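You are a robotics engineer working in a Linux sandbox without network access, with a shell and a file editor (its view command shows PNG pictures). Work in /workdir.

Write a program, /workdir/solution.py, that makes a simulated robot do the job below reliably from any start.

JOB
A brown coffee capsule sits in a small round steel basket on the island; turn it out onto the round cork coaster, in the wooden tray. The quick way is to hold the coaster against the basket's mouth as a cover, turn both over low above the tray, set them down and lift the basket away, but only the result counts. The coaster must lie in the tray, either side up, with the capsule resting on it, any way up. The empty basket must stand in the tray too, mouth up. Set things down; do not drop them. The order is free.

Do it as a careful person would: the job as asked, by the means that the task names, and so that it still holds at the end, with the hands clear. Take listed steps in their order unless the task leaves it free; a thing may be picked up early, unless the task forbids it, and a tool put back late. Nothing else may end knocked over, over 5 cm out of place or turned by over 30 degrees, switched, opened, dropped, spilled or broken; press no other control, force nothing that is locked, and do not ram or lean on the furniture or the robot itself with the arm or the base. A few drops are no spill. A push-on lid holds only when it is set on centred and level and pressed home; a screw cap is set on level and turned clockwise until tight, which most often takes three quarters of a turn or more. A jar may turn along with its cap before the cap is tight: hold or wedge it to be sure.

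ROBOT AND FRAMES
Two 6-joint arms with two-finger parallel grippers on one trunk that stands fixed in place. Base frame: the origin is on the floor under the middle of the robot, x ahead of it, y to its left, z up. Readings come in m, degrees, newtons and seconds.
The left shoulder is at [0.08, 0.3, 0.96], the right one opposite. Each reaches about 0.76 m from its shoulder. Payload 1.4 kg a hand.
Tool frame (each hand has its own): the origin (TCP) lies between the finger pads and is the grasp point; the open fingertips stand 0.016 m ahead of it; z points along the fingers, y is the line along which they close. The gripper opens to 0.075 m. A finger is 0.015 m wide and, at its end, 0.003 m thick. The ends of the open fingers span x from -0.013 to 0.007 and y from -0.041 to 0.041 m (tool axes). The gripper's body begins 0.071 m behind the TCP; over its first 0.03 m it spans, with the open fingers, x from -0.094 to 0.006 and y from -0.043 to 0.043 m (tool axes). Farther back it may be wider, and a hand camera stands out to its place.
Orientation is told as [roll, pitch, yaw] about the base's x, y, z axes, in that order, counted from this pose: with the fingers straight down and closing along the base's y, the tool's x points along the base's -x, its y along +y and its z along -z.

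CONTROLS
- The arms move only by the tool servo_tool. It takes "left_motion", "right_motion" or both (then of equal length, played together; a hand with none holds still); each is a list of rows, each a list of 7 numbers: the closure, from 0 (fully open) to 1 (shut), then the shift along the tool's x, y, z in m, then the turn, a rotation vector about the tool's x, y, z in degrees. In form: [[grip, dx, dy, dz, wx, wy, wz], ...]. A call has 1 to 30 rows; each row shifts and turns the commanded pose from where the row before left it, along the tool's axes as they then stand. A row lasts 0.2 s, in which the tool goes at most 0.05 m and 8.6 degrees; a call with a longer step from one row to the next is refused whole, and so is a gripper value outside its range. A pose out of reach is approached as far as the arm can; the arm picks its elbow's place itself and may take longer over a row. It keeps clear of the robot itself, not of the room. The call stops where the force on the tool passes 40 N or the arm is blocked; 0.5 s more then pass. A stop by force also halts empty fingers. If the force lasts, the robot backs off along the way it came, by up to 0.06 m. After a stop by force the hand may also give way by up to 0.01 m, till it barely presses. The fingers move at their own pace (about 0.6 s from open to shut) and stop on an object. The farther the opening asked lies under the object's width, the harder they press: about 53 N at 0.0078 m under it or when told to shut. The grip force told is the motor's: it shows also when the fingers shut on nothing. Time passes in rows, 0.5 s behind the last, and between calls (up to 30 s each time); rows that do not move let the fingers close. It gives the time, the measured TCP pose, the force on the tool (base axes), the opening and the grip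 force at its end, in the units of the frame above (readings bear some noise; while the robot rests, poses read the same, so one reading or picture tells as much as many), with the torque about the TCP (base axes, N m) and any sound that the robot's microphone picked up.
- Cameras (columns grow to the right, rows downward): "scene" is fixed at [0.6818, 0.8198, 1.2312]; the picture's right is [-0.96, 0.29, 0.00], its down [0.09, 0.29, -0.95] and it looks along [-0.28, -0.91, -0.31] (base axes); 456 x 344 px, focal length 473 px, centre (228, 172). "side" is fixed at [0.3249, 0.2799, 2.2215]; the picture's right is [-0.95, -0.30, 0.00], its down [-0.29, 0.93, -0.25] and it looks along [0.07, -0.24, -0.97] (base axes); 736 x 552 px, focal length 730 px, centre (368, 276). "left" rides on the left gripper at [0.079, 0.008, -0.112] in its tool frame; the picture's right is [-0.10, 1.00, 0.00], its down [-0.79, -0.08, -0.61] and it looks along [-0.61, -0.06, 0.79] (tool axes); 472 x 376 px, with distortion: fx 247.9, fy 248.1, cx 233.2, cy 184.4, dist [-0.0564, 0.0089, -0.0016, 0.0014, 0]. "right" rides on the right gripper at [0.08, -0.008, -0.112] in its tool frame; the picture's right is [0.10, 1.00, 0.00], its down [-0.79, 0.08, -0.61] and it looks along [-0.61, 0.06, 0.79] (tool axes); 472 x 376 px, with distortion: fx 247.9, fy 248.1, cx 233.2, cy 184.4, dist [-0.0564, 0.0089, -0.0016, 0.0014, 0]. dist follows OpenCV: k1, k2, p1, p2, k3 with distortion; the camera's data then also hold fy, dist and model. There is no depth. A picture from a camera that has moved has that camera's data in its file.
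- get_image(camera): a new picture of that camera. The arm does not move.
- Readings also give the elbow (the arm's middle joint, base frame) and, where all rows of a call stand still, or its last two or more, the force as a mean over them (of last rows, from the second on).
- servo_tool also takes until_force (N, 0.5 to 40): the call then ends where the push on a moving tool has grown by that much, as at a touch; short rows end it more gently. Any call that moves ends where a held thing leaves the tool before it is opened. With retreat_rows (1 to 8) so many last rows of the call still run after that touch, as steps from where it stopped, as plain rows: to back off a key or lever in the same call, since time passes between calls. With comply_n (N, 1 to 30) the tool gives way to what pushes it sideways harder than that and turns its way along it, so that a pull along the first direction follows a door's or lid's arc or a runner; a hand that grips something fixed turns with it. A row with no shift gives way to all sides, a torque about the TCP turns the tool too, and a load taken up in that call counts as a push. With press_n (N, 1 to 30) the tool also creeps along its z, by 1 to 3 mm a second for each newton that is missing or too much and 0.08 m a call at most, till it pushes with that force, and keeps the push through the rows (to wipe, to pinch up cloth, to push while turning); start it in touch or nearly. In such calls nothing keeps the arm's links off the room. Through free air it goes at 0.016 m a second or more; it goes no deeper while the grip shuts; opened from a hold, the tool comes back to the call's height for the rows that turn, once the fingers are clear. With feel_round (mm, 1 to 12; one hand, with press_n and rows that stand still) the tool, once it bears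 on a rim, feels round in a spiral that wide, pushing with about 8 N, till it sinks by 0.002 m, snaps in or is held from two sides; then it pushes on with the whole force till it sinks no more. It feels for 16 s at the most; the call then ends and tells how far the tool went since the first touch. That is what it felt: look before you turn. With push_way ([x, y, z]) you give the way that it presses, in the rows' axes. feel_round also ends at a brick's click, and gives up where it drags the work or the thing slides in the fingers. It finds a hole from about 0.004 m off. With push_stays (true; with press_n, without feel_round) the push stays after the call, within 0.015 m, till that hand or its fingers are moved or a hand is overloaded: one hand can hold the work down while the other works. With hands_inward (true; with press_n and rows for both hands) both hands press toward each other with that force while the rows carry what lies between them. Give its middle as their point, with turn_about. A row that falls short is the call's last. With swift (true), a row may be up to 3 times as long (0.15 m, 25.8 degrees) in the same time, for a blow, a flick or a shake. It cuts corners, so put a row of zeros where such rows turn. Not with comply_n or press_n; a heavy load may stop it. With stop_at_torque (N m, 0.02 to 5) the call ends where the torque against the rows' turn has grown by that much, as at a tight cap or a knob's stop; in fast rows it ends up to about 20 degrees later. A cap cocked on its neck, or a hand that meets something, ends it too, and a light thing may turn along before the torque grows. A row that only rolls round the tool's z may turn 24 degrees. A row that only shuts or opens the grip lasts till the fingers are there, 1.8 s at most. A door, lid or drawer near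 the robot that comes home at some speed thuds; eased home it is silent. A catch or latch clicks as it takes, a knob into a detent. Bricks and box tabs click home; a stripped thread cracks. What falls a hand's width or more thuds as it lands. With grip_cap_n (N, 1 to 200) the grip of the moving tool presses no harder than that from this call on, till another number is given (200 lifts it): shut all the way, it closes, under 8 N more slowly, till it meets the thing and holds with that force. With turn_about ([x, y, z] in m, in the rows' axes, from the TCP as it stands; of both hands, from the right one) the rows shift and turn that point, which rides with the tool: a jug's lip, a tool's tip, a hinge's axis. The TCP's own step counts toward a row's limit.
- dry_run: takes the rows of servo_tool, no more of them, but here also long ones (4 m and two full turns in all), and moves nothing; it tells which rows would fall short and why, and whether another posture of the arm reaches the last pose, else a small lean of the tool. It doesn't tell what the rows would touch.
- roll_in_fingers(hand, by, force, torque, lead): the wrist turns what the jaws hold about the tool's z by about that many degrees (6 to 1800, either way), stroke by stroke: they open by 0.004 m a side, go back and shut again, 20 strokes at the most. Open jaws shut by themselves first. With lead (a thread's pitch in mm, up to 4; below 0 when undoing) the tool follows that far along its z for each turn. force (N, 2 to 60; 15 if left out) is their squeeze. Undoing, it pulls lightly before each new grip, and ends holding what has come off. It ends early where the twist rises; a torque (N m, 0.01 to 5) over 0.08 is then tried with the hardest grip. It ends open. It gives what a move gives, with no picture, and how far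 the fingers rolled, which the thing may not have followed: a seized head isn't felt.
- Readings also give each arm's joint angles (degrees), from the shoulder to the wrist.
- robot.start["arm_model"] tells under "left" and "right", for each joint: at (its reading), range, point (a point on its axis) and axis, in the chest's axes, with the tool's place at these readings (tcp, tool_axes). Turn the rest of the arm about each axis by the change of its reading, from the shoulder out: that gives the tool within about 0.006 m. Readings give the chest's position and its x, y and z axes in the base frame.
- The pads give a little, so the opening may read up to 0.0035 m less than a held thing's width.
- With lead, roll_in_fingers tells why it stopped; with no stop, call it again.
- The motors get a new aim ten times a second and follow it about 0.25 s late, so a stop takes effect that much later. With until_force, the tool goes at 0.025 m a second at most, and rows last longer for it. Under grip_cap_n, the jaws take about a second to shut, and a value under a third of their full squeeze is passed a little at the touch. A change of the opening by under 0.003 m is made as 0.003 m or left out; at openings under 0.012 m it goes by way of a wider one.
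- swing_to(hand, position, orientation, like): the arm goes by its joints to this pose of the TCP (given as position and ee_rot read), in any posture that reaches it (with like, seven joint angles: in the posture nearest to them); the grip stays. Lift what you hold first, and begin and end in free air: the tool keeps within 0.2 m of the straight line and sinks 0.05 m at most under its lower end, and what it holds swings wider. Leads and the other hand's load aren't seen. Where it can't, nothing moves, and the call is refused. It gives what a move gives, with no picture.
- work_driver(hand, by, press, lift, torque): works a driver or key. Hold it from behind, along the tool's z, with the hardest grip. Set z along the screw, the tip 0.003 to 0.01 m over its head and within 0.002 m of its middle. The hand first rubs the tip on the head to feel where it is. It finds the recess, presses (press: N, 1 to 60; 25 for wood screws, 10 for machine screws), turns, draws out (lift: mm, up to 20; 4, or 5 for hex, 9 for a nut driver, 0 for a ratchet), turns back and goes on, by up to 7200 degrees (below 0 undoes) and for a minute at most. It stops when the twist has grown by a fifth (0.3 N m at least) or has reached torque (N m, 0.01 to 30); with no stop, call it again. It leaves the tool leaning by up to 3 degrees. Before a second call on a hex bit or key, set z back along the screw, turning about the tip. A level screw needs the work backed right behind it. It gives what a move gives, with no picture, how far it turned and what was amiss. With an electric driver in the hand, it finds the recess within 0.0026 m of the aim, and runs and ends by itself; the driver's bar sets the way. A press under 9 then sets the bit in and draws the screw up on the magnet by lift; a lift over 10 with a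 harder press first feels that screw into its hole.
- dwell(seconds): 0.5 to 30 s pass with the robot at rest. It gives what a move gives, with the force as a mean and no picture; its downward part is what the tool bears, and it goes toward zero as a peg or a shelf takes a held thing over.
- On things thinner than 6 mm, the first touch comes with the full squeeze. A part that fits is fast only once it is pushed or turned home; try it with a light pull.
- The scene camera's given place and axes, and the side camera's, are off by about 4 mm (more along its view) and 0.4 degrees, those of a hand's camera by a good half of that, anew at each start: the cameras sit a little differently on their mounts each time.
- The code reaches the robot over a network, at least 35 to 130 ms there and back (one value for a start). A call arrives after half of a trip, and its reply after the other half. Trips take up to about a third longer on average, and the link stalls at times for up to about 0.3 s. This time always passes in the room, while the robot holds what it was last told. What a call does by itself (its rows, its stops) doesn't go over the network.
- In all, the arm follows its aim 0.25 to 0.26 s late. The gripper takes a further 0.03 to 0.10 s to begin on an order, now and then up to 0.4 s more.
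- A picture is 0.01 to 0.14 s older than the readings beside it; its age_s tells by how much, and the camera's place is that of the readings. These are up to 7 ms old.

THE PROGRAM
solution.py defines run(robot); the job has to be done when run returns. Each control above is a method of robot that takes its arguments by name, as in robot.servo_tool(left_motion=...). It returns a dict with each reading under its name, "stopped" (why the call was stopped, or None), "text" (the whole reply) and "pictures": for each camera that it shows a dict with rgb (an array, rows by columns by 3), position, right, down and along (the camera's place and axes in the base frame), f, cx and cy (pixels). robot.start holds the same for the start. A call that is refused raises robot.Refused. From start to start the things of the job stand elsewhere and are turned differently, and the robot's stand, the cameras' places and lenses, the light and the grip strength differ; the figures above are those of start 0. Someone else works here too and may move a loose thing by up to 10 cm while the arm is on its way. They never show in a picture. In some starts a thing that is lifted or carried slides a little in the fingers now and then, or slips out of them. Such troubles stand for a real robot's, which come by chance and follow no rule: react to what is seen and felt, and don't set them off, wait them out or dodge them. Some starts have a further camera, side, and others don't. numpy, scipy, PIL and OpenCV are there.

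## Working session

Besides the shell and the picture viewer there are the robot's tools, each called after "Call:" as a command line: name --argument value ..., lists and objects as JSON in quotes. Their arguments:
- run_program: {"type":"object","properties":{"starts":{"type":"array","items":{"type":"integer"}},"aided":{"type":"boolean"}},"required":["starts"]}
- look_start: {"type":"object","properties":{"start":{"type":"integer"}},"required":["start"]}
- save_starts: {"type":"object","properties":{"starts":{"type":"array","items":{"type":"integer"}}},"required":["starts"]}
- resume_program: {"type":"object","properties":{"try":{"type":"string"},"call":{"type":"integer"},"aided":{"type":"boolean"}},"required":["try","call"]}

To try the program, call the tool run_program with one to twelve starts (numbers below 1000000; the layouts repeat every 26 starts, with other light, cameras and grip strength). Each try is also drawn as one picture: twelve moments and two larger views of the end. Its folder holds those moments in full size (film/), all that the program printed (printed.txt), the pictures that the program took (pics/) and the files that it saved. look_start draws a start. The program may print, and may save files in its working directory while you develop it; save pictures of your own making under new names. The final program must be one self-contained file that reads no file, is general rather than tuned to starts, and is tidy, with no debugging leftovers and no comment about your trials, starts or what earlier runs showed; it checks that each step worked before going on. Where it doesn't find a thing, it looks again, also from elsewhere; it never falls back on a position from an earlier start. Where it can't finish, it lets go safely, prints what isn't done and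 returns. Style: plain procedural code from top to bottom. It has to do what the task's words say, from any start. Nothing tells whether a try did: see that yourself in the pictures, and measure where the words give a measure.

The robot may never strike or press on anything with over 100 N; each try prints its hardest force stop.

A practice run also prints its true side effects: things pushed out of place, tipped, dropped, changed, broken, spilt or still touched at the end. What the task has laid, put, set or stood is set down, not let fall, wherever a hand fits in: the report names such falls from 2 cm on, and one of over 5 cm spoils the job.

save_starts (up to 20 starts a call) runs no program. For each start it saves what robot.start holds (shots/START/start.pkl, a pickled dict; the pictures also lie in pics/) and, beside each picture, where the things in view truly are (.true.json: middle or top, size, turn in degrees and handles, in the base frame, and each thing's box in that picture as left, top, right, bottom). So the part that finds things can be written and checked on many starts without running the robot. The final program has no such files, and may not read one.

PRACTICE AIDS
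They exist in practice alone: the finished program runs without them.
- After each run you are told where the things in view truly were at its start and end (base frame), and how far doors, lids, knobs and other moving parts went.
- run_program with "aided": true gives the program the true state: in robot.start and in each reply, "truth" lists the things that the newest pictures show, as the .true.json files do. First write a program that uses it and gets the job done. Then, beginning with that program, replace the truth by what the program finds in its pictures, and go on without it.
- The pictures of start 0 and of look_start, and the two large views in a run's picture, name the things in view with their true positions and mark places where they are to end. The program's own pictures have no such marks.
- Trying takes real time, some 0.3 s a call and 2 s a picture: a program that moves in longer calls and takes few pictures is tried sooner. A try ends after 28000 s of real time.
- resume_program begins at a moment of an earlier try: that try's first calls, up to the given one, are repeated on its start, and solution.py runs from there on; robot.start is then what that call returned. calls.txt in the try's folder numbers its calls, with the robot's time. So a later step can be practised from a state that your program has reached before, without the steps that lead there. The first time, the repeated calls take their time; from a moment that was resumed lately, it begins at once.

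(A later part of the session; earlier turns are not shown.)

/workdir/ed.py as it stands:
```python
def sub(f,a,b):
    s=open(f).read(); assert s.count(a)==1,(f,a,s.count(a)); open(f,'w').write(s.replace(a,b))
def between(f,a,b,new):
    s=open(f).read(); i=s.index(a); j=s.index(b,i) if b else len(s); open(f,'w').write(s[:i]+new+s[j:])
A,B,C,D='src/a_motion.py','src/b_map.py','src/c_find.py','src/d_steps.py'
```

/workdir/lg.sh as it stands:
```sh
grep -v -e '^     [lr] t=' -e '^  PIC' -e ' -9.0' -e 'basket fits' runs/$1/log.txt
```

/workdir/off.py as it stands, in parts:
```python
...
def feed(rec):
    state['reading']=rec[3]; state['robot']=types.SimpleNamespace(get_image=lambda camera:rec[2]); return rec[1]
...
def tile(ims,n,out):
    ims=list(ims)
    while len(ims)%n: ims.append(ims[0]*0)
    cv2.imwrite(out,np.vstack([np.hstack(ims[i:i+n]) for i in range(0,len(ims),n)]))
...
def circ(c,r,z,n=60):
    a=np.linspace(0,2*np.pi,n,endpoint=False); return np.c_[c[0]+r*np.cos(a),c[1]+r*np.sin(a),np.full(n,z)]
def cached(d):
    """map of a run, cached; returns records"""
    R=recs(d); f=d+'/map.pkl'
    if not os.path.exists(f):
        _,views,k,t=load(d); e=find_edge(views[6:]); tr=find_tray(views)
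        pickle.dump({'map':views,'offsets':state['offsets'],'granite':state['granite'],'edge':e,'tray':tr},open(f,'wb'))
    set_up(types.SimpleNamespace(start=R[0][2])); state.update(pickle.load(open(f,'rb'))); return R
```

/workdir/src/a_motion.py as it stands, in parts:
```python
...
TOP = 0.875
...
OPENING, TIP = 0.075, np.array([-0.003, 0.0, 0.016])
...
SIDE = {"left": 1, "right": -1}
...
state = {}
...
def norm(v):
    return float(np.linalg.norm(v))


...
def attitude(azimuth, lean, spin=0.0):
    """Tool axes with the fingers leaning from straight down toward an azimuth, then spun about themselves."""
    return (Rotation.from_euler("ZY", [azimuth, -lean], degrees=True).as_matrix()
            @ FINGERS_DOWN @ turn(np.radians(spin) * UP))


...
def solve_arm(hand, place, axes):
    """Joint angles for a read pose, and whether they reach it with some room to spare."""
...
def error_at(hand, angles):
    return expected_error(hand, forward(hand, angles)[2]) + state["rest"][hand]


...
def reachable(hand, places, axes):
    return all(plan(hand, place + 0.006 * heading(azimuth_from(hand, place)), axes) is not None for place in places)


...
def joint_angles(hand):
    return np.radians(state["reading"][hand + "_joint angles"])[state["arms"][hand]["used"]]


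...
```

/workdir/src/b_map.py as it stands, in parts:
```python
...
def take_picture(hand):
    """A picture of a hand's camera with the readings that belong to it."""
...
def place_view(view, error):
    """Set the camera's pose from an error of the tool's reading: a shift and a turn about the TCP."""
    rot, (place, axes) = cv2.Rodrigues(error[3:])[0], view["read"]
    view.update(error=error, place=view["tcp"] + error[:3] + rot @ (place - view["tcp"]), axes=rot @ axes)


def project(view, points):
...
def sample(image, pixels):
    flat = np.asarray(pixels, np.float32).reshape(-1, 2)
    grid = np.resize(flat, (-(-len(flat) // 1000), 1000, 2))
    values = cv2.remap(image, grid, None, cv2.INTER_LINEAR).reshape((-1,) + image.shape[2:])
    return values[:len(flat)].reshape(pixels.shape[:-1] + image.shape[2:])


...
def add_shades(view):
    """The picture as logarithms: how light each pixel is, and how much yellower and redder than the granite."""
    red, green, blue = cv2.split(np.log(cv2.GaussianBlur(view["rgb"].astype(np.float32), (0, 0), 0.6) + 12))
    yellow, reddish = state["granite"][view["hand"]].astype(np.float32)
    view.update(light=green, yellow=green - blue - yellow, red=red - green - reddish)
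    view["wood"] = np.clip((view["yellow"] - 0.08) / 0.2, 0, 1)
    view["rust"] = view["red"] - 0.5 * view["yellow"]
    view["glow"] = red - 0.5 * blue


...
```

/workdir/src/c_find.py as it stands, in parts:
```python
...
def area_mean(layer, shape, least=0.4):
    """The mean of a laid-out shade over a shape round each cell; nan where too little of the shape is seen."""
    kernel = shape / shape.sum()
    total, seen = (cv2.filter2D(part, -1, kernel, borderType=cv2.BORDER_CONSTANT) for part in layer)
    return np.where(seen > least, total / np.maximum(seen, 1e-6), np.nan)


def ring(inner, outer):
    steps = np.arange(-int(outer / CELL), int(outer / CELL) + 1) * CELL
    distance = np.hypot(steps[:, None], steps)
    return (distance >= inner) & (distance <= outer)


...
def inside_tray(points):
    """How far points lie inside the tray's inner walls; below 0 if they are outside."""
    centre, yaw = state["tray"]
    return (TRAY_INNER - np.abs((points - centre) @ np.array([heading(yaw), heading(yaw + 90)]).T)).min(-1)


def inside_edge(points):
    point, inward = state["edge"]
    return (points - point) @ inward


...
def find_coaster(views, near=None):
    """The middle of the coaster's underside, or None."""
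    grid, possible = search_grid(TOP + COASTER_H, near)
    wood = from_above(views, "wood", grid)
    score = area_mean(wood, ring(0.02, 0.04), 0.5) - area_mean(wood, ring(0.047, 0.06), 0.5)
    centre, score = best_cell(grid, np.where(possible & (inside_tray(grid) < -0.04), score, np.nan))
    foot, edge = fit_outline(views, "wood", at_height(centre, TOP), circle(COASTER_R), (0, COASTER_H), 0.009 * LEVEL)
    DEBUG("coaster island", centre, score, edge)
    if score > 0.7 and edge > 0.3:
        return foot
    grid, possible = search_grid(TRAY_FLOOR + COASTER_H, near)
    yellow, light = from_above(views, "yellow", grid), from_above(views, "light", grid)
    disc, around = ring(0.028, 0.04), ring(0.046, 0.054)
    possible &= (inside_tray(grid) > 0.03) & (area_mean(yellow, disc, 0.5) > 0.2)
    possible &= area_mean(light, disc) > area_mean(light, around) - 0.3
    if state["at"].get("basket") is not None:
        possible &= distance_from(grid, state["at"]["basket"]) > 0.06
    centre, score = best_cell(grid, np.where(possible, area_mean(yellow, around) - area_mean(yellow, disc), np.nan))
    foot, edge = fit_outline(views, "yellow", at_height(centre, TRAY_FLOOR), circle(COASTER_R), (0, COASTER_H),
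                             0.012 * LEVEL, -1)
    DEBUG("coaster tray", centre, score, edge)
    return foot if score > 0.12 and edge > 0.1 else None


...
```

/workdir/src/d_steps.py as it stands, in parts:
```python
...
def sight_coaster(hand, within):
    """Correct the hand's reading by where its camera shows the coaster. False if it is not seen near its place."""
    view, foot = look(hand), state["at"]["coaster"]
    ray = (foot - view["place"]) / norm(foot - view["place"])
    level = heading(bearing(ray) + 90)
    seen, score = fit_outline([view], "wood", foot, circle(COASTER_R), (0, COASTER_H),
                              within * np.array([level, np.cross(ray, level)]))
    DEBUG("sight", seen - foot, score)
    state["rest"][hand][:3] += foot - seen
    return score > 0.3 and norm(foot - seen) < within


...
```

```bash
cd /workdir; python3 sm.py '016_*'; grep -h -e "D missing" -e "coaster gripped w" -e "coaster around w" runs/016_*/log.txt; sh lg.sh 016_start42 | sed -n '/carry coaster/,/coaster around/p' | cut -c1-150
```

```text
016_start19 |basket; grip w5.0 d6; |coaster; pull 17 3 -0; sight 0.65; sight 0.82; x13; grip w6.1 d5; |capsule; grip w26.3 d0
016_start41 |basket; grip w6.0 d5; |coaster; pull 20 5 1; sight 0.57; sight 0.57; x13; grip w6.2 d6; |capsule; grip w27.8 d0
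016_start42 |basket; grip w5.3 d6; |coaster; MOVED coaster [0.074 0.015]; pullTOP; lost; pullTOP; lost; pullTOP; lost; pullTOP; lost; pullTOP; lost; |coaster; pull 17 2; sight 0.53; sight 0.52; x12; grip w5.9 d6; |capsule; grip w25.5 d1
016_start44 |basket; grip w6.1 d3; |coaster; lost; pull 23 4 1; sight 0.31; sight 0.43; x12; grip w6.1 d7; |capsule; grip w26.4 d0
 D missing True [-0.0029 -0.0003 -0.0046] 0.0138
SNAP coaster around w 0.0454 true [0.323, -0.235, 0.878] yaw -13.0 tilt 0
SNAP coaster gripped w 0.0061 true [0.327, -0.238, 0.893] yaw -13.0 tilt 20
 D missing True [ 0.0081  0.0001 -0.0036] 0.0127
SNAP coaster around w 0.0446 true [0.323, -0.196, 0.878] yaw 46.0 tilt 0
SNAP coaster gripped w 0.0062 true [0.327, -0.201, 0.893] yaw 46.0 tilt 20
 D missing True [-0.0036  0.0006 -0.0076] 0.0154
SNAP coaster around w 0.0448 true [0.422, -0.247, 0.878] yaw 133.0 tilt 0
SNAP coaster gripped w 0.0059 true [0.427, -0.25, 0.893] yaw 133.0 tilt 20
 D missing True [-0.0041  0.0035 -0.0045] 0.0149
SNAP coaster around w 0.0449 true [0.372, -0.247, 0.878] yaw 9.0 tilt 0
SNAP coaster gripped w 0.0061 true [0.378, -0.25, 0.894] yaw 9.0 tilt 20
 D carry coaster
 D look 416 [ 2.1 -1.8 -0.  -0.   0.1 -0.2]
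 D coaster island [ 0.5853 -0.2542  0.882 ] 0.9789 0.6012
 D still coaster [ 0.0003 -0.0007  0.    ]
FOUND coaster [ 0.5896 -0.255   0.875 ] true [0.585, -0.251, 0.878] yaw 127.0 tilt 0
 D look 191 [ 2.9  1.4  0.  -0.   0.2  0. ]
 D coaster island [ 0.6596 -0.239   0.882 ] 0.9513 0.5885
 D still coaster [0.0735 0.013  0.    ]
FOUND coaster [ 0.6631 -0.242   0.875 ] true [0.659, -0.236, 0.878] yaw 122.0 tilt 0
 D look 249 [ 2.7  1.9  0.1 -0.   0.1 -0.2]
 D coaster island [ 0.6611 -0.24    0.882 ] 0.9746 0.4838
FOUND coaster [ 0.6638 -0.2392  0.875 ] true [0.659, -0.236, 0.878] yaw 122.0 tilt 0
 D look 310 [ 2.8 -1.1 -1.7  0.   0.4 -0.3]
 D coaster island [ 0.6598 -0.2412  0.882 ] 0.9666 0.4802
 D still coaster [-0.0011 -0.0026  0.    ]
FOUND coaster [ 0.6627 -0.2418  0.875 ] true [0.659, -0.236, 0.878] yaw 122.0 tilt 0
 D look 353 [ 2.4  1.6 -0.1  0.   0.3 -0.1]
 D coaster island [ 0.6607 -0.2418  0.882 ] 0.9533 0.5305
 D still coaster [ 0.0003 -0.0006  0.    ]
FOUND coaster [ 0.663  -0.2423  0.875 ] true [0.659, -0.236, 0.878] yaw 122.0 tilt 0
 D look 134 [ 2.5  1.4 -0.8  0.   0.2  0. ]
 D coaster island [ 0.655  -0.2403  0.882 ] 0.8792 0.5061
 D still coaster [0.0003 0.0007 0.    ]
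FOUND coaster [ 0.6633 -0.2416  0.875 ] true [0.66, -0.236, 0.878] yaw 122.0 tilt 0
 D pull True
 D look 162 [ 2.4 -1.5 -0.4 -0.   0.1 -0.3]
 D coaster island [ 0.6358 -0.2256  0.882 ] 0.3895 0.1682
 D still coaster None
FOUND coaster [ 0.6158 -0.2416  0.875 ] true [0.655, -0.236, 0.878] yaw 122.0 tilt 0
 D look 410 [ 2.6  1.5 -0.2 -0.1  0.2 -0.1]
 D coaster island [ 0.6558 -0.2396  0.882 ] 0.9748 0.5
FOUND coaster [ 0.6603 -0.2391  0.875 ] true [0.655, -0.236, 0.878] yaw 122.0 tilt 0
 D look 322 [ 2.7 -1.1 -0.8  0.   0.3 -0.3]
 D coaster island [ 0.6563 -0.2411  0.882 ] 0.9755 0.4894
 D still coaster [-0.0017 -0.003   0.    ]
FOUND coaster [ 0.6585 -0.2421  0.875 ] true [0.655, -0.236, 0.878] yaw 122.0 tilt 0
 D look 358 [ 2.4  1.7 -0.2  0.   0.2 -0.1]
 D coaster island [ 0.6565 -0.2401  0.882 ] 0.9584 0.5475
 D still coaster [ 0.0007 -0.0002  0.    ]
FOUND coaster [ 0.6593 -0.2423  0.875 ] true [0.655, -0.236, 0.878] yaw 122.0 tilt 0
 D look 156 [ 2.6  1.1 -0.4  0.   0.1  0. ]
 D coaster island [ 0.6513 -0.2403  0.882 ] 0.8795 0.5126
 D still coaster [0.0004 0.0008 0.    ]
FOUND coaster [ 0.6597 -0.2415  0.875 ] true [0.656, -0.236, 0.878] yaw 122.0 tilt 0
 D pull True
 D look 177 [ 2.5 -1.5 -0.4 -0.   0.1 -0.2]
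 D coaster island [ 0.6303 -0.2275  0.882 ] 0.4291 0.1553
 D still coaster None
FOUND coaster [ 0.6123 -0.2415  0.875 ] true [0.65, -0.236, 0.878] yaw 123.0 tilt 0
 D look 438 [ 2.4  1.4  0.5 -0.1  0.1 -0.1]
 D coaster island [ 0.6503 -0.2395  0.882 ] 0.9746 0.4985
FOUND coaster [ 0.6551 -0.2392  0.875 ] true [0.65, -0.236, 0.878] yaw 123.0 tilt 0
 D look 329 [ 2.6 -1.1 -0.7  0.   0.3 -0.3]
 D coaster island [ 0.6511 -0.2412  0.882 ] 0.974 0.5046
 D still coaster [-0.0015 -0.003   0.    ]
FOUND coaster [ 0.6536 -0.2423  0.875 ] true [0.65, -0.236, 0.878] yaw 123.0 tilt 0
 D look 360 [ 2.1  0.5  0.  -0.   0.3 -0.2]
 D coaster island [ 0.6496 -0.2403  0.882 ] 0.9659 0.5705
 D still coaster [ 0.0003 -0.0002  0.    ]
FOUND coaster [ 0.6539 -0.2425  0.875 ] true [0.65, -0.236, 0.878] yaw 123.0 tilt 0
 D look 146 [ 2.4  1.4 -1.  -0.   0.2 -0.1]
 D coaster island [ 0.6459 -0.2405  0.882 ] 0.8849 0.5949
 D still coaster [0.0003 0.0004 0.    ]
FOUND coaster [ 0.6542 -0.242   0.875 ] true [0.65, -0.236, 0.878] yaw 122.0 tilt 0
 D pull True
 D look 177 [ 2.3 -1.4 -0.4  0.   0.1 -0.2]
 D coaster island [ 0.6251 -0.226   0.882 ] 0.3914 0.1228
 D still coaster None
FOUND coaster [ 0.6071 -0.242   0.875 ] true [0.646, -0.237, 0.878] yaw 123.0 tilt 0
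 D look 402 [ 2.5  1.7  0.3 -0.1  0.1 -0.1]
 D coaster island [ 0.6471 -0.24    0.882 ] 0.9683 0.5018
FOUND coaster [ 0.651  -0.2398  0.875 ] true [0.646, -0.237, 0.878] yaw 123.0 tilt 0
 D look 410 [ 2.5 -0.9 -0.7  0.   0.3 -0.2]
 D coaster island [ 0.647  -0.2418  0.882 ] 0.974 0.4551
 D still coaster [-0.0015 -0.0028  0.    ]
FOUND coaster [ 0.6495 -0.2426  0.875 ] true [0.646, -0.237, 0.878] yaw 123.0 tilt 0
 D look 294 [ 2.2  1.2 -0.1  0.   0.2 -0.1]
 D coaster island [ 0.6455 -0.2406  0.882 ] 0.9699 0.5061
 D still coaster [ 0.0007 -0.0003  0.    ]
FOUND coaster [ 0.6502 -0.2429  0.875 ] true [0.646, -0.237, 0.878] yaw 123.0 tilt 0
 D look 164 [ 2.5  1.2 -0.6 -0.   0.1 -0. ]
 D coaster island [ 0.6422 -0.2409  0.882 ] 0.8932 0.5337
 D still coaster [-0.0003  0.0005  0.    ]
FOUND coaster [ 0.6499 -0.2424  0.875 ] true [0.646, -0.237, 0.878] yaw 123.0 tilt 0
 D pull True
 D look 197 [ 2.2 -1.3 -0.6  0.   0.1 -0.2]
 D coaster island [ 0.621  -0.2264  0.882 ] 0.3925 0.1307
 D still coaster None
FOUND coaster [ 0.603  -0.2424  0.875 ] true [0.643, -0.237, 0.878] yaw 123.0 tilt 0
 D look 374 [ 3.   1.5  0.1 -0.1  0.1 -0.1]
 D coaster island [ 0.643  -0.2404  0.882 ] 0.9715 0.5185
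FOUND coaster [ 0.6468 -0.2399  0.875 ] true [0.643, -0.237, 0.878] yaw 123.0 tilt 0
 D look 419 [ 2.6 -1.  -0.8  0.   0.3 -0.3]
 D coaster island [ 0.6428 -0.2419  0.882 ] 0.9711 0.4668
 D still coaster [-0.001 -0.003  0.   ]
FOUND coaster [ 0.6458 -0.2429  0.875 ] true [0.643, -0.237, 0.878] yaw 123.0 tilt 0
 D look 358 [ 2.2  1.5 -0.2  0.   0.2 -0. ]
 D coaster island [ 0.6418 -0.2409  0.882 ] 0.9695 0.5418
 D still coaster [ 0.0005 -0.0003  0.    ]
FOUND coaster [ 0.6463 -0.2432  0.875 ] true [0.643, -0.237, 0.878] yaw 123.0 tilt 0
 D look 145 [ 2.3  1.4 -0.9 -0.   0.2 -0. ]
 D coaster island [ 0.6383 -0.2412  0.882 ] 0.8861 0.5168
 D still coaster [0.0004 0.0005 0.    ]
FOUND coaster [ 0.6467 -0.2427  0.875 ] true [0.643, -0.237, 0.878] yaw 123.0 tilt 0
 D pull True
 D look 202 [ 2.3 -1.4 -0.3  0.1  0.  -0.2]
 D coaster island [ 0.6188 -0.2287  0.882 ] 0.4231 0.1554
 D still coaster None
FOUND coaster [ 0.5988 -0.2427  0.875 ] true [0.638, -0.237, 0.878] yaw 122.0 tilt 0
 D look 378 [ 3.   1.7  0.4 -0.1  0.1 -0. ]
 D coaster island [ 0.6388 -0.2407  0.882 ] 0.9744 0.5211
FOUND coaster [ 0.642  -0.2402  0.875 ] true [0.638, -0.237, 0.878] yaw 122.0 tilt 0
 D look 342 [ 2.3  1.7 -1.3 -0.1  0.3 -0.1]
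 D coaster island [ 0.638  -0.2402  0.882 ] 0.9754 0.4521
FOUND coaster [ 0.6422 -0.2406  0.875 ] true [0.638, -0.237, 0.878] yaw 122.0 tilt 0
 D carry coaster
 D look 392 [ 2.2 -1.1 -0.3  0.1  0.2 -0.2]
 D coaster island [ 0.6382 -0.2426  0.882 ] 0.9675 0.4671
 D still coaster [-0.0014 -0.0032  0.    ]
FOUND coaster [ 0.6409 -0.2438  0.875 ] true [0.638, -0.237, 0.878] yaw 122.0 tilt 0
 D look 194 [ 2.9  2.2 -0.6 -0.   0.2 -0. ]
 D coaster island [ 0.6389 -0.2418  0.882 ] 0.9862 0.5456
 D still coaster [-0.002   0.0005  0.    ]
FOUND coaster [ 0.6389 -0.2433  0.875 ] true [0.638, -0.237, 0.878] yaw 122.0 tilt 0
 D look 55 [ 1.9  2.9 -0.3 -0.   0.3 -0.1]
 D coaster island [ 0.6369 -0.2413  0.882 ] 0.94 0.4453
 D still coaster [0.0025 0.0027 0.    ]
FOUND coaster [ 0.6414 -0.2406  0.875 ] true [0.638, -0.237, 0.878] yaw 122.0 tilt 0
 D pull False
 D look 60 [ 0.5 -1.1  0.1 -0.   0.2 -0.5]
 D coaster island [ 0.436  -0.2506  0.882 ] 0.9519 0.5594
 D still coaster [ 0.0051 -0.0102  0.    ]
FOUND coaster [ 0.4411 -0.2508  0.875 ] true [0.438, -0.247, 0.878] yaw 133.0 tilt 0
 D left 0.0171
 D look 50 [ 0.4 -1.2 -0.   0.   0.1 -0.5]
 D coaster island [ 0.4211 -0.2508  0.882 ] 0.9361 0.5436
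 D still coaster [-0.0155 -0.0001  0.    ]
FOUND coaster [ 0.4256 -0.2509  0.875 ] true [0.423, -0.247, 0.878] yaw 133.0 tilt 0
 D left 0.0016
 D look 689 [ 1.7  0.2  0.1 -0.3 -0.2 -0. ]
 D coaster island [ 0.4236 -0.2509  0.882 ] 0.9501 0.6338
FOUND coaster [ 0.4259 -0.2503  0.875 ] true [0.422, -0.247, 0.878] yaw 133.0 tilt 0
 D look 70 [-0.9 -1.6 -6.3  0.8  0.2 -0.6]
 D sight [-0.0006 -0.0013 -0.0008] 0.5318
 D look 0 [-0.3 -0.3 -5.6  0.8  0.2 -0.6]
 D sight [0.0002 0.0005 0.0007] 0.5277
 D missing True [-0.0036  0.0006 -0.0076] 0.0154
SNAP coaster around w 0.0448 true [0.422, -0.247, 0.878] yaw 133.0 tilt 0
```

```bash
cd /workdir; grep -m1 -B16 -A10 "D pull True" runs/016_start42/log.txt | cut -c1-150; cat > t25.py <<'E'
exec(open('off.py').read())
R=cached('runs/016_start42'); state['offsets']['right']*=0
print(np.degrees(state['arms']['right']['low']),np.degrees(state['arms']['right']['high']))
for lean in (30,45,50,55,60,70,80):
  for spin in (0,90):
    axes=attitude(0,lean,spin); out=[]
    for z in (0,.033,.08):
        x=.55
        while reachable('right',[np.array([x,-.25,TOP+z])-axes@TIP],axes): x+=.003
        out.append(round(x,3))
    print(lean,spin,out,np.degrees(solve_arm('right',np.array([out[0]-.003,-.25,TOP])-axes@TIP,axes)[0]).round())
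E
python3 t25.py; grep -h -o "MOVED[^;]*" <(python3 sm.py '012_* 013_* 014_* 015_* 016_*')
```

```text
 D still coaster [ 0.0003 -0.0006  0.    ]
FOUND coaster [ 0.663  -0.2423  0.875 ] true [0.659, -0.236, 0.878] yaw 122.0 tilt 0
     r t=88.9 p=[ 0.6305 -0.2397  0.9276] lag=[0.1 2.1 6.9] w=0.0246 gf=0.1 
     r t=89.7 p=[ 0.6308 -0.242   0.9258] lag=[0.5 1.9 6.9] w=0.0246 gf=0.1 
     r t=90.9 p=[ 0.6316 -0.2411  0.9056] lag=[1.1 1.3 8.4] w=0.0246 gf=0.1 
     r t=91.7 p=[ 0.6315 -0.2415  0.9032] lag=[1.  0.9 9. ] w=0.0246 gf=0.0 
     r t=92.5 p=[ 0.6312 -0.241   0.8991] lag=[0.7 1.4 7.9] w=0.0246 gf=0.1 
     r t=93.2 p=[ 0.6318 -0.2413  0.8979] lag=[1.3 1.1 9.7] w=0.0246 gf=0.1 
     r t=94.0 p=[ 0.6335 -0.2414  0.8975] lag=[ 3.   0.9 12.3] w=0.0246 gf=0.3 
     r t=94.8 p=[ 0.635  -0.2409  0.8974] lag=[ 4.5  1.4 15.2] w=0.0246 gf=0.1 
     r t=95.7 p=[ 0.634  -0.2411  0.898 ] lag=[3.5 1.2 3.6] w=0.0246 gf=0.1 
  PIC 24 right 
 D look 134 [ 2.5  1.4 -0.8  0.   0.2  0. ]
 D coaster island [ 0.655  -0.2403  0.882 ] 0.8792 0.5061
 D still coaster [0.0003 0.0007 0.    ]
FOUND coaster [ 0.6633 -0.2416  0.875 ] true [0.66, -0.236, 0.878] yaw 122.0 tilt 0
 D pull True
     r t=96.9 p=[ 0.6358 -0.2412  0.8967] lag=[ 5.2  1.3 14.9] w=0.0246 gf=0.1 
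     r t=99.1 p=[ 0.5807 -0.2438  0.8901] lag=[13.6 -0.9  8.3] w=0.0246 gf=0.0 
  PIC 25 right 
 D look 162 [ 2.4 -1.5 -0.4 -0.   0.1 -0.3]
 D coaster island [ 0.6358 -0.2256  0.882 ] 0.3895 0.1682
 D coaster tray [ 0.4258 -0.4316  0.891 ] -9.0 0.0
 D still coaster None
FOUND coaster [ 0.6158 -0.2416  0.875 ] true [0.655, -0.236, 0.878] yaw 122.0 tilt 0
     r t=100.7 p=[ 0.5808 -0.2474  0.9017] lag=[ 0.2 -0.7  3.5] w=0.0246 gf=0.0 
     r t=102.1 p=[ 0.5799 -0.2477  0.9595] lag=[ -0.8  -1.  -10.5] w=0.0246 gf=0.0 
[-146.  -86.   15.  -86.    4. -116.] [171. 116. 173.  86. 176. 116.]
30 0 [0.658, 0.646, 0.625] [ 5. 63. 32. 55. 93.  5.]
30 90 [0.703, 0.691, 0.673] [ 1. 66. 31. 53. 90. 91.]
45 0 [0.727, 0.718, 0.7] [ 5. 67. 32. 36. 94.  4.]
45 90 [0.763, 0.757, 0.742] [ 1. 69. 35. 32. 91. 91.]
50 0 [0.748, 0.739, 0.724] [ 5. 68. 33. 29. 94.  3.]
50 90 [0.781, 0.775, 0.763] [ 1. 71. 35. 25. 91. 91.]
55 0 [0.766, 0.76, 0.745] [ 5. 69. 35. 22. 94.  3.]
55 90 [0.799, 0.793, 0.781] [ 1. 74. 32. 19. 91. 91.]
60 0 [0.784, 0.778, 0.766] [ 5. 71. 35. 15. 94.  2.]
60 90 [0.811, 0.808, 0.799] [ 1. 75. 35. 10. 91. 90.]
70 0 [0.814, 0.811, 0.802] [ 5. 75. 35.  0. 95.  2.]
70 90 [0.832, 0.832, 0.826] [ 1. 80. 34. -4. 91. 90.]
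80 0 [0.835, 0.835, 0.829] [  5.  80.  33. -14.  95.   1.]
80 90 [0.844, 0.844, 0.844] [  1.  86.  32. -17.  91.  90.]
MOVED coaster [ 0.02  -0.062]
MOVED coaster [-0.038 -0.037]
MOVED coaster [-0.032  0.082]
MOVED coaster [0.074 0.056]
MOVED coaster [ 0.026 -0.051]
MOVED coaster [0.015 0.018]
MOVED coaster [ 0.009 -0.06 ]
MOVED coaster [-0.086 -0.05 ]
MOVED coaster [ 0.026 -0.052]
MOVED coaster [-0.023  0.051]
MOVED coaster [0.074 0.015]
```

```bash
cd /workdir; grep -B8 -A3 -e "still coaster None" -e "D sight" runs/016_start44/log.txt | grep -v '^     [lr] t=' | cut -c1-150; cat > t26.py <<'E'
# picture and wood shade side by side
exec(open('off.py').read())
ims=[]
for a in sys.argv[2:]:
    d,idx=a.split(':'); R=cached('runs/'+d)
    for i in map(int,idx.split(',')):
        r=R[i]; feed(r); v=take_picture(r[1]); print(state['granite'])
        ims.append(v['rgb'][:280,:,::-1].copy()); ims.append(cv2.cvtColor((v[sys.argv[1]][:280]*255*(.5+.5*v['free'][:280])).clip(0,255).astype(np.uint8),cv2.COLOR_GRAY2BGR))
tile(ims,4,'v/t.png')
E
```

```text
 D coaster island [ 0.5895 -0.2078  0.882 ] 0.8505 0.4811
 D still coaster [ 0.0003 -0.0031  0.    ]
FOUND coaster [ 0.5938 -0.2109  0.875 ] true [0.584, -0.231, 0.878] yaw 0.0 tilt 0
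  PIC 20 right 
 D look 365 [-4.8  9.3 -2.4  0.8  0.1  0.1]
 D coaster island [ 0.6058 -0.2009  0.882 ] 0.42 0.7784
 D coaster tray [ 0.4038 -0.4009  0.891 ] -9.0 0.0
 D still coaster None
FOUND coaster [ 0.5938 -0.2109  0.875 ] true [0.584, -0.231, 0.878] yaw 0.0 tilt 0
--
 D look 671 [-0.1  1.2 -1.4 -0.5 -0.7  0.3]
 D coaster island [ 0.3842 -0.2339  0.882 ] 0.8528 0.4334
FOUND coaster [ 0.3869 -0.2345  0.875 ] true [0.372, -0.247, 0.878] yaw 9.0 tilt 0
  PIC 29 left 
 D look 114 [17.1  8.5 -4.9  2.  -0.3  0.4]
 D sight [-0.0017 -0.0016 -0.0021] 0.315
  PIC 30 left 
 D look 0 [18.7 10.1 -2.8  2.  -0.3  0.4]
 D sight [0.0004 0.0024 0.0007] 0.4371
```

```bash
cd /workdir; python3 t26.py wood 016_start44:19,20,29,30 016_start19:25,26
```

```text
{'left': array([0.2292, 0.0893]), 'right': array([0.1271, 0.0347])}
{'left': array([0.2292, 0.0893]), 'right': array([0.1271, 0.0347])}
{'left': array([0.2292, 0.0893]), 'right': array([0.1271, 0.0347])}
{'left': array([0.2292, 0.0893]), 'right': array([0.1271, 0.0347])}
{'left': array([0.2725, 0.1663]), 'right': array([0.2803, 0.1539])}
{'left': array([0.2725, 0.1663]), 'right': array([0.2803, 0.1539])}
```

View /workdir/v/t.png

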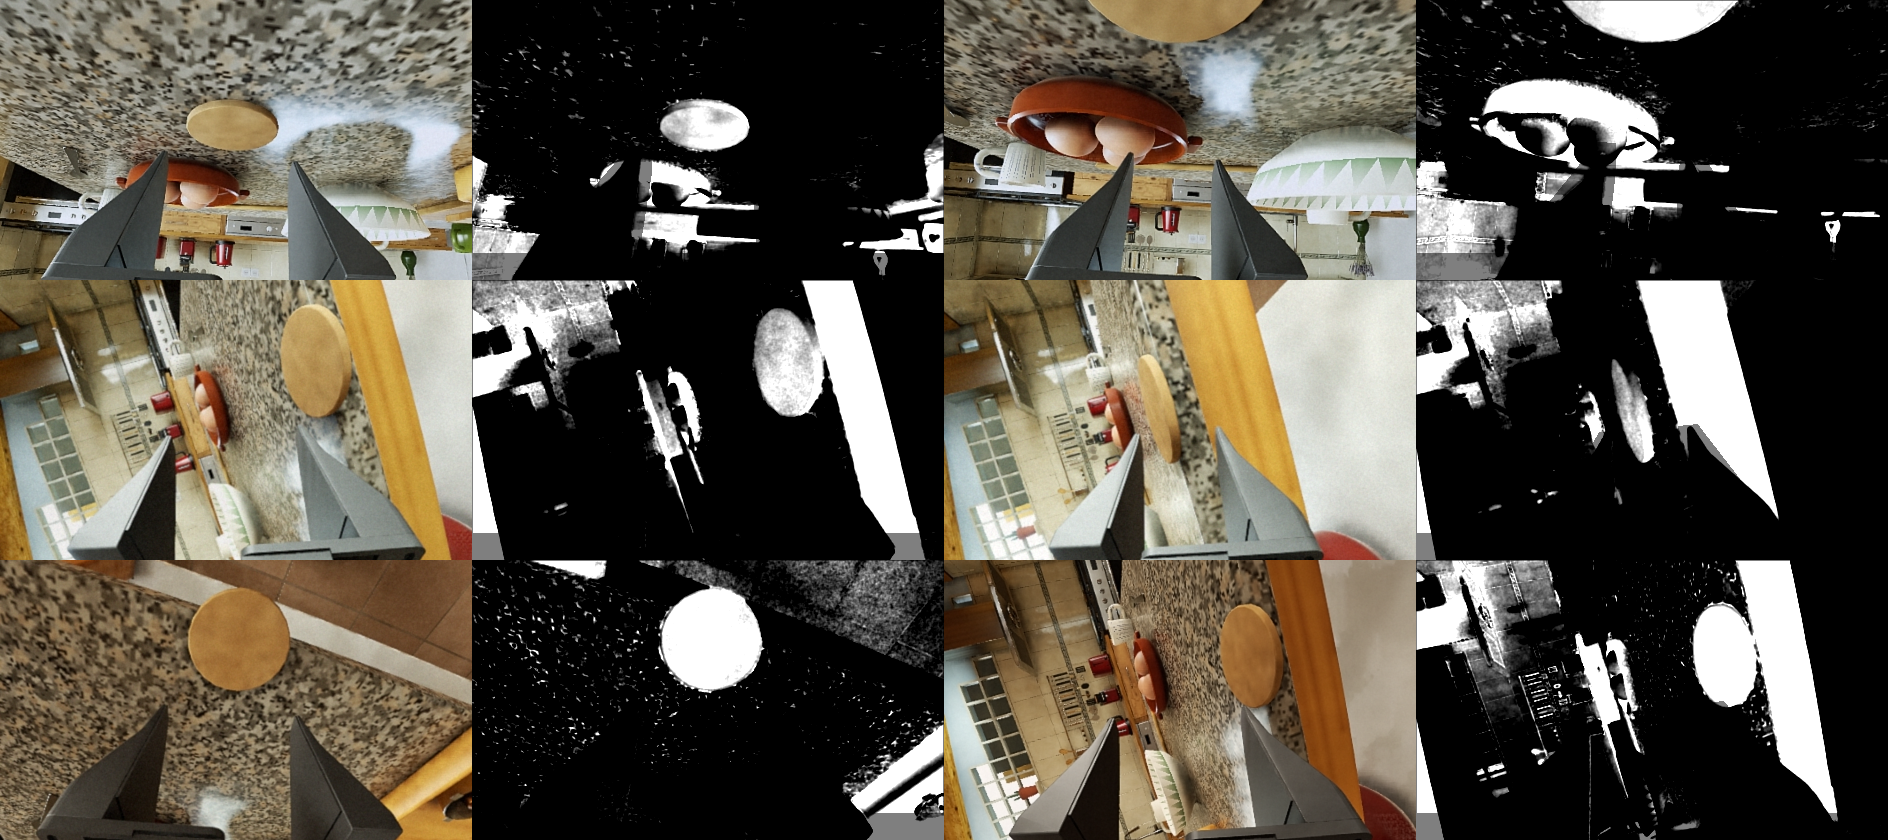

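```bash
cd /workdir; cat > t27.py <<'E'
# coaster's and granite's yellow in the looks where it was found on the island
exec(open('off.py').read())
import re
for d in sorted(glob.glob('runs/01[2346]_*')):
    R=cached(d); out={'left':[],'right':[]}
    for i,r in enumerate(R):
        if i<9 or r[0] or r[1] not in SIDE: continue
        f=r[4]['at'].get('coaster')
        if f is None or inside_tray(f)>0: continue
        feed(r); h=r[1]; v=take_picture(h); state['rest']=r[4]['rest']; place_view(v,error_at(h,joint_angles(h)))
        if norm(v['place']-f)>.3: continue
        pin=project(v,circ(f,.015,TOP+.007)); po=project(v,circ(f+[.02,0,0],.085,TOP)); 
        a=sample(v['free'],pin)>.9; b=(sample(v['free'],po)>.9)&(inside_edge(circ(f+[.02,0,0],.085,TOP))>.02)
        if a.sum()>30 and b.sum()>15: out[h].append((np.median(sample(v['yellow'],pin)[a]),np.median(sample(cv2.blur(v['yellow'],(7,7)),po)[b])))
    s=d[5:]
    for h in out:
        o=np.array(out[h]).reshape(-1,2); o=o[o[:,0]-o[:,1]>.1]
        if len(o): s+='  %s n%2d coaster %.2f..%.2f granite %.2f..%.2f'%(h[0],len(o),o[:,0].min(),o[:,0].max(),o[:,1].min(),o[:,1].max())
    print(s,flush=True)
E
python3 t27.py; grep -h "D coaster island" runs/01[2346]_*/log.txt | awk '{print $(NF-1), $NF}' | sort -n | awk '{a[int($1*20)]++; if(!(int($1*20) in m)||$2>m[int($1*20)])m[int($1*20)]=$2; if(!(int($1*20) in l)||$2<l[int($1*20)])l[int($1*20)]=$2} END{for(k in a) print k/20,a[k],l[k],m[k]}' | sort -n
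```

```text
012_start0  l n 1 coaster 0.34..0.34 granite 0.01..0.01  r n 6 coaster 0.32..0.34 granite -0.03..0.01
012_start2  l n 1 coaster 0.34..0.34 granite 0.03..0.03  r n 3 coaster 0.33..0.34 granite -0.03..-0.01
012_start4  l n 1 coaster 0.31..0.31 granite -0.02..-0.02  r n 7 coaster 0.30..0.33 granite -0.02..0.00
012_start5  l n 1 coaster 0.33..0.33 granite -0.03..-0.03  r n 7 coaster 0.32..0.35 granite -0.02..0.00
012_start7  l n 1 coaster 0.39..0.39 granite 0.01..0.01  r n 3 coaster 0.39..0.40 granite -0.01..0.00
012_start9  l n 1 coaster 0.39..0.39 granite 0.02..0.02  r n 4 coaster 0.36..0.38 granite -0.02..0.02
013_start11  l n 1 coaster 0.31..0.31 granite -0.01..-0.01  r n 3 coaster 0.30..0.31 granite -0.02..-0.01
013_start14  l n 1 coaster 0.37..0.37 granite 0.02..0.02  r n 3 coaster 0.39..0.40 granite -0.01..-0.00
013_start17  l n 1 coaster 0.39..0.39 granite 0.05..0.05  r n 3 coaster 0.37..0.38 granite -0.02..0.00
013_start18  l n 1 coaster 0.33..0.33 granite -0.01..-0.01  r n 6 coaster 0.32..0.34 granite -0.04..0.00
013_start20  r n 1 coaster 0.40..0.40 granite 0.00..0.00
013_start21  l n 1 coaster 0.33..0.33 granite -0.02..-0.02  r n 8 coaster 0.33..0.34 granite -0.01..0.00
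013_start22  l n 1 coaster 0.31..0.31 granite 0.00..0.00  r n12 coaster 0.33..0.35 granite -0.02..0.02
013_start23  l n 2 coaster 0.33..0.37 granite -0.17..0.02  r n 8 coaster 0.37..0.39 granite -0.01..0.00
013_start24  l n 1 coaster 0.30..0.30 granite -0.01..-0.01  r n 3 coaster 0.31..0.32 granite -0.01..-0.00
013_start32  l n 1 coaster 0.38..0.38 granite 0.03..0.03  r n 4 coaster 0.37..0.38 granite -0.01..-0.01
013_start34  l n 1 coaster 0.31..0.31 granite -0.01..-0.01  r n 3 coaster 0.32..0.32 granite -0.03..-0.01
013_start36  l n 1 coaster 0.34..0.34 granite 0.02..0.02  r n 8 coaster 0.33..0.34 granite -0.02..0.01
014_start20  l n 1 coaster 0.39..0.39 granite 0.01..0.01  r n15 coaster 0.37..0.42 granite -0.07..0.01
014_start40  l n 1 coaster 0.30..0.30 granite -0.00..-0.00  r n 8 coaster 0.32..0.33 granite -0.05..0.01
014_start41  l n 3 coaster 0.28..0.28 granite -0.01..0.00  r n10 coaster 0.31..0.33 granite -0.05..-0.01
014_start42  l n 1 coaster 0.30..0.30 granite -0.02..-0.02  r n15 coaster 0.30..0.34 granite -0.08..0.01
014_start43  r n19 coaster 0.31..0.32 granite -0.05..0.00
014_start44  l n 4 coaster 0.26..0.26 granite -0.06..-0.00  r n21 coaster 0.23..0.30 granite -0.03..0.02
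014_start45  l n 1 coaster 0.32..0.32 granite 0.01..0.01  r n 8 coaster 0.29..0.31 granite -0.06..-0.01
014_start46  l n 1 coaster 0.35..0.35 granite -0.01..-0.01  r n 9 coaster 0.34..0.37 granite -0.02..0.01
014_start47  l n 1 coaster 0.42..0.42 granite -0.01..-0.01  r n 8 coaster 0.36..0.38 granite -0.07..0.01
014_start48  l n 1 coaster 0.31..0.31 granite -0.00..-0.00  r n15 coaster 0.32..0.35 granite -0.06..0.01
014_start49  l n 1 coaster 0.30..0.30 granite -0.03..-0.03  r n 8 coaster 0.31..0.32 granite -0.06..0.00
014_start50  l n 1 coaster 0.37..0.37 granite 0.01..0.01  r n 8 coaster 0.39..0.42 granite -0.00..0.01
016_start19  l n 2 coaster 0.33..0.36 granite -0.00..0.00  r n 8 coaster 0.33..0.35 granite -0.07..-0.01
016_start41  l n 2 coaster 0.27..0.30 granite -0.04..-0.03  r n 8 coaster 0.31..0.33 granite -0.05..-0.01
016_start42  l n 2 coaster 0.29..0.31 granite -0.04..-0.02  r n25 coaster 0.25..0.32 granite -0.02..0.01
016_start44  l n 2 coaster 0.23..0.27 granite -0.06..-0.05  r n10 coaster 0.28..0.30 granite -0.03..0.01
-9 62 0.0 0.0
0 2 0.0238 0.0413
0.05 2 0.0272 0.046
0.25 1 0.1137 0.1137
0.35 3 0.1228 0.1682
0.4 3 0.1553 0.7784
0.45 1 0.616 0.616
0.5 1 0.3243 0.3243
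0.55 3 0.3367 0.352
0.6 1 0.2326 0.2326
0.65 1 0.395 0.395
0.75 1 0.3444 0.3444
0.8 11 0.236 0.5193
0.85 36 0.3257 0.5949
0.9 59 0.4078 0.6565
0.95 233 0.3959 0.8046
```

```bash
cd /workdir; cat t14.py; cat t16.py
```

```text
# python3 t14.py 'runs' 'things' : finders on single looks, searching round the middle of the picture
__name__='x'; exec(open('ds.py').read())
L=[]
def DEBUG(*a): L.append(a)
things=sys.argv[2].split()
n={}
for d,i,v,t,D in each(sys.argv[1]):
    mid=on_level(v,sight_lines(v,[[236,110]]),TOP)[0]
    for th in things:
        state['at']={k:t[k][0]-[0,0,{'basket':.013,'coaster':.003,'capsule':.013}[k]] for k in t if k!=th}
        if 'basket' not in state['at'] and th!='basket' and 'lastb' in n: state['at']['basket']=n['lastb']
        if 'basket' in t: n['lastb']=t['basket'][0]
        vis=th in t and shown(v,t[th][0],.015 if th=='capsule' else .035)>.55 and apart(t[th][0],mid)<.1 and t[th][0][2]>.8
        L.clear(); f=FINDERS[th]([v],mid)
        e=apart(f,t[th][0])*1e3 if f is not None and th in t else None
        bad=(f is None and vis) or (f is not None and (e is None or e>(9 if vis else 20)))
        k=(th,'vis' if vis else 'hid','bad' if bad else 'ok'); n[k]=n.get(k,0)+1
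        if vis and e is not None: n.setdefault(th,[]).append(e)
        for a in L:
            if a[0].startswith(th) and a[0]!='basket fits' and (th not in t or apart(a[1],t[th][0])>.05 or vis): n.setdefault(('S',a[0],bool(th in t and apart(a[1],t[th][0])<.05)),[]).append(a[2])
        if bad: print(d,i,th,'vis' if vis else 'hid','err',e and round(e,1),[(a[0],)+tuple(round(x,2) for x in a[1:] if np.ndim(x)==0) for a in L])
for k in sorted(k for k in n if isinstance(k,tuple)): print(k,n[k] if k[0]!='S' else np.sort(n[k])[:4].round(2) if k[2] else np.sort(n[k])[-4:].round(2))
for th in things: print(th,np.percentile(n[th],[50,90,100]).round(1))
# finders on the surveys
__name__='x'; exec(open('ds.py').read())
L=[]
def DEBUG(*a): L.append(a)
for d in sorted(sum([glob.glob('runs/'+p) for p in sys.argv[1].split()],[])):
    D=build(d); cached(d); V=state['map']; out=[]
    for th in FINDERS:
        L.clear(); f=FINDERS[th](V); out.append('%s %s %s'%(th,None if f is None else round(apart(f,D['start'][th][0])*1e3,1),[round(a[2],2) for a in L if a[0].startswith(th) and a[2]>-9]))
    print(d[5:],*out)
```

```bash
cd /workdir; cat ds.py; python3 - <<'E'
exec(open('ed.py').read())
sub(B,'(view["yellow"] - 0.08) / 0.2','(view["yellow"] - 0.06) / 0.16')
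sub(C,'''area_mean(wood, ring(0.02, 0.04), 0.5) - area_mean(wood, ring(0.047, 0.06), 0.5)''','''area_mean(wood, ring(0.02, 0.04), 0.25) - area_mean(wood, ring(0.047, 0.06), 0.25)''')
sub(C,'if score > 0.7 and edge > 0.3:','if score > 0.65 and edge > 0.25:')
sub(D,'score > 0.3 and norm','score > 0.2 and norm')
E
ls runs/*/ds*.pkl | wc -l
```

```text
# dataset: every look (untagged picture) of the given runs, localised, with the truth brought into the map's frame
exec(open('off.py').read())
NAMES={'basket':'moka basket','coaster':'cork coaster','capsule':'coffee capsule'}
def build(d):
    f=d+'/ds.pkl'
    if os.path.exists(f): return pickle.load(open(f,'rb'))
    R=cached(d); T=truth(R[0]); V=state['map']
    A=np.array([state['tray'][0],find_coaster(V),find_basket(V)])[:,:2]; B=np.array([T[n]['centre'] for n in('wooden tray','cork coaster','moka basket')])[:,:2]
    a,b=A-A.mean(0),B-B.mean(0); z=((a[:,0]+1j*a[:,1])*(b[:,0]-1j*b[:,1])).sum()/(b**2).sum()
    def tomap(p): w=z*complex(*(np.array(p[:2])-B.mean(0))); return np.array([w.real+A.mean(0)[0],w.imag+A.mean(0)[1],p[2]])
    out=[]
    for i,r in enumerate(R):
        if i<9 or r[0] or r[1] not in SIDE: continue
        feed(r)
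        if abs(read_pose(r[1])[1][2,2])<.5 or read_pose(r[1])[0][2]<.93: continue
        v=look(r[1]); t=truth(r)
        keep={k:v[k] for k in('hand','rgb','lens','dist','place','axes','free','matched')}; keep['free']=keep['free'].astype(np.uint8)
        out.append((i,keep,{k:(tomap(t[n]['centre']),t[n]['tilt']) for k,n in NAMES.items() if n in t},tomap(t['wooden tray']['centre']) if 'wooden tray' in t else None))
    res={'views':out,'edge':state['edge'],'tray':state['tray'],'granite':state['granite'],'scale':abs(z),'rot':np.degrees(np.angle(z)),'edge_true':[tomap([T['moka basket']['centre'][0]-.15,y,0]) for y in(-.4,0)],
         'start':{k:(tomap(T[n]['centre']),0) for k,n in NAMES.items()}}
    pickle.dump(res,open(f,'wb')); return res
def each(pat):
    for d in sorted(sum([glob.glob('runs/'+p) for p in pat.split()],[])):
        D=build(d); state.update(edge=D['edge'],tray=D['tray'],granite=D['granite'],at={})
        for i,v,t,tr in D['views']:
            v['free']=v['free'].astype(np.float32); add_shades(v); state['at']={}
            yield d[5:],i,v,t,D
def shown(v,p,r=.03):
    px=project(v,circ(p,r,p[2]+.01,12)); return (sample(v['free'],px)>.9).mean()
if __name__=='__main__':
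    for d in sys.argv[1:]: D=build(d); print(d,len(D['views']),'scale %.3f rot %.1f'%(D['scale'],D['rot']))
19
```

```bash
cd /workdir; sed -i "s/,'free','matched')/,'free')/" ds.py; (timeout 570 python3 t14.py '012_* 013_* 016_start44 016_start41' coaster > v/o1.txt 2>&1 &  timeout 570 python3 t14.py '014_start4[0-2] 014_start4[4-9] 014_start20' coaster > v/o2.txt 2>&1; wait); cat v/o1.txt v/o2.txt
```

```text
013_start17 36 coaster vis err 12.2 [('coaster island', 0.0, 0.0), ('coaster tray', 0.25, 0.18)]
013_start22 18 coaster vis err 18.8 [('coaster island', 0.98, 0.72)]
('S', 'coaster island', False) [0.46 0.46 0.47 0.48]
('S', 'coaster island', True) [0.89 0.9  0.91 0.91]
('S', 'coaster tray', False) [0.16 0.16 0.16 0.17]
('S', 'coaster tray', True) [0.2  0.2  0.22 0.23]
('coaster', 'hid', 'ok') 118
('coaster', 'vis', 'bad') 2
('coaster', 'vis', 'ok') 128
coaster [ 2.   4.8 18.8]
('S', 'coaster island', False) [0.45 0.52 0.55 0.58]
('S', 'coaster island', True) [0.91 0.91 0.91 0.91]
('S', 'coaster tray', False) [0.14 0.15 0.15 0.16]
('S', 'coaster tray', True) [0.19 0.19 0.21 0.21]
('coaster', 'hid', 'ok') 85
('coaster', 'vis', 'ok') 109
coaster [2.  4.8 6.4]
```

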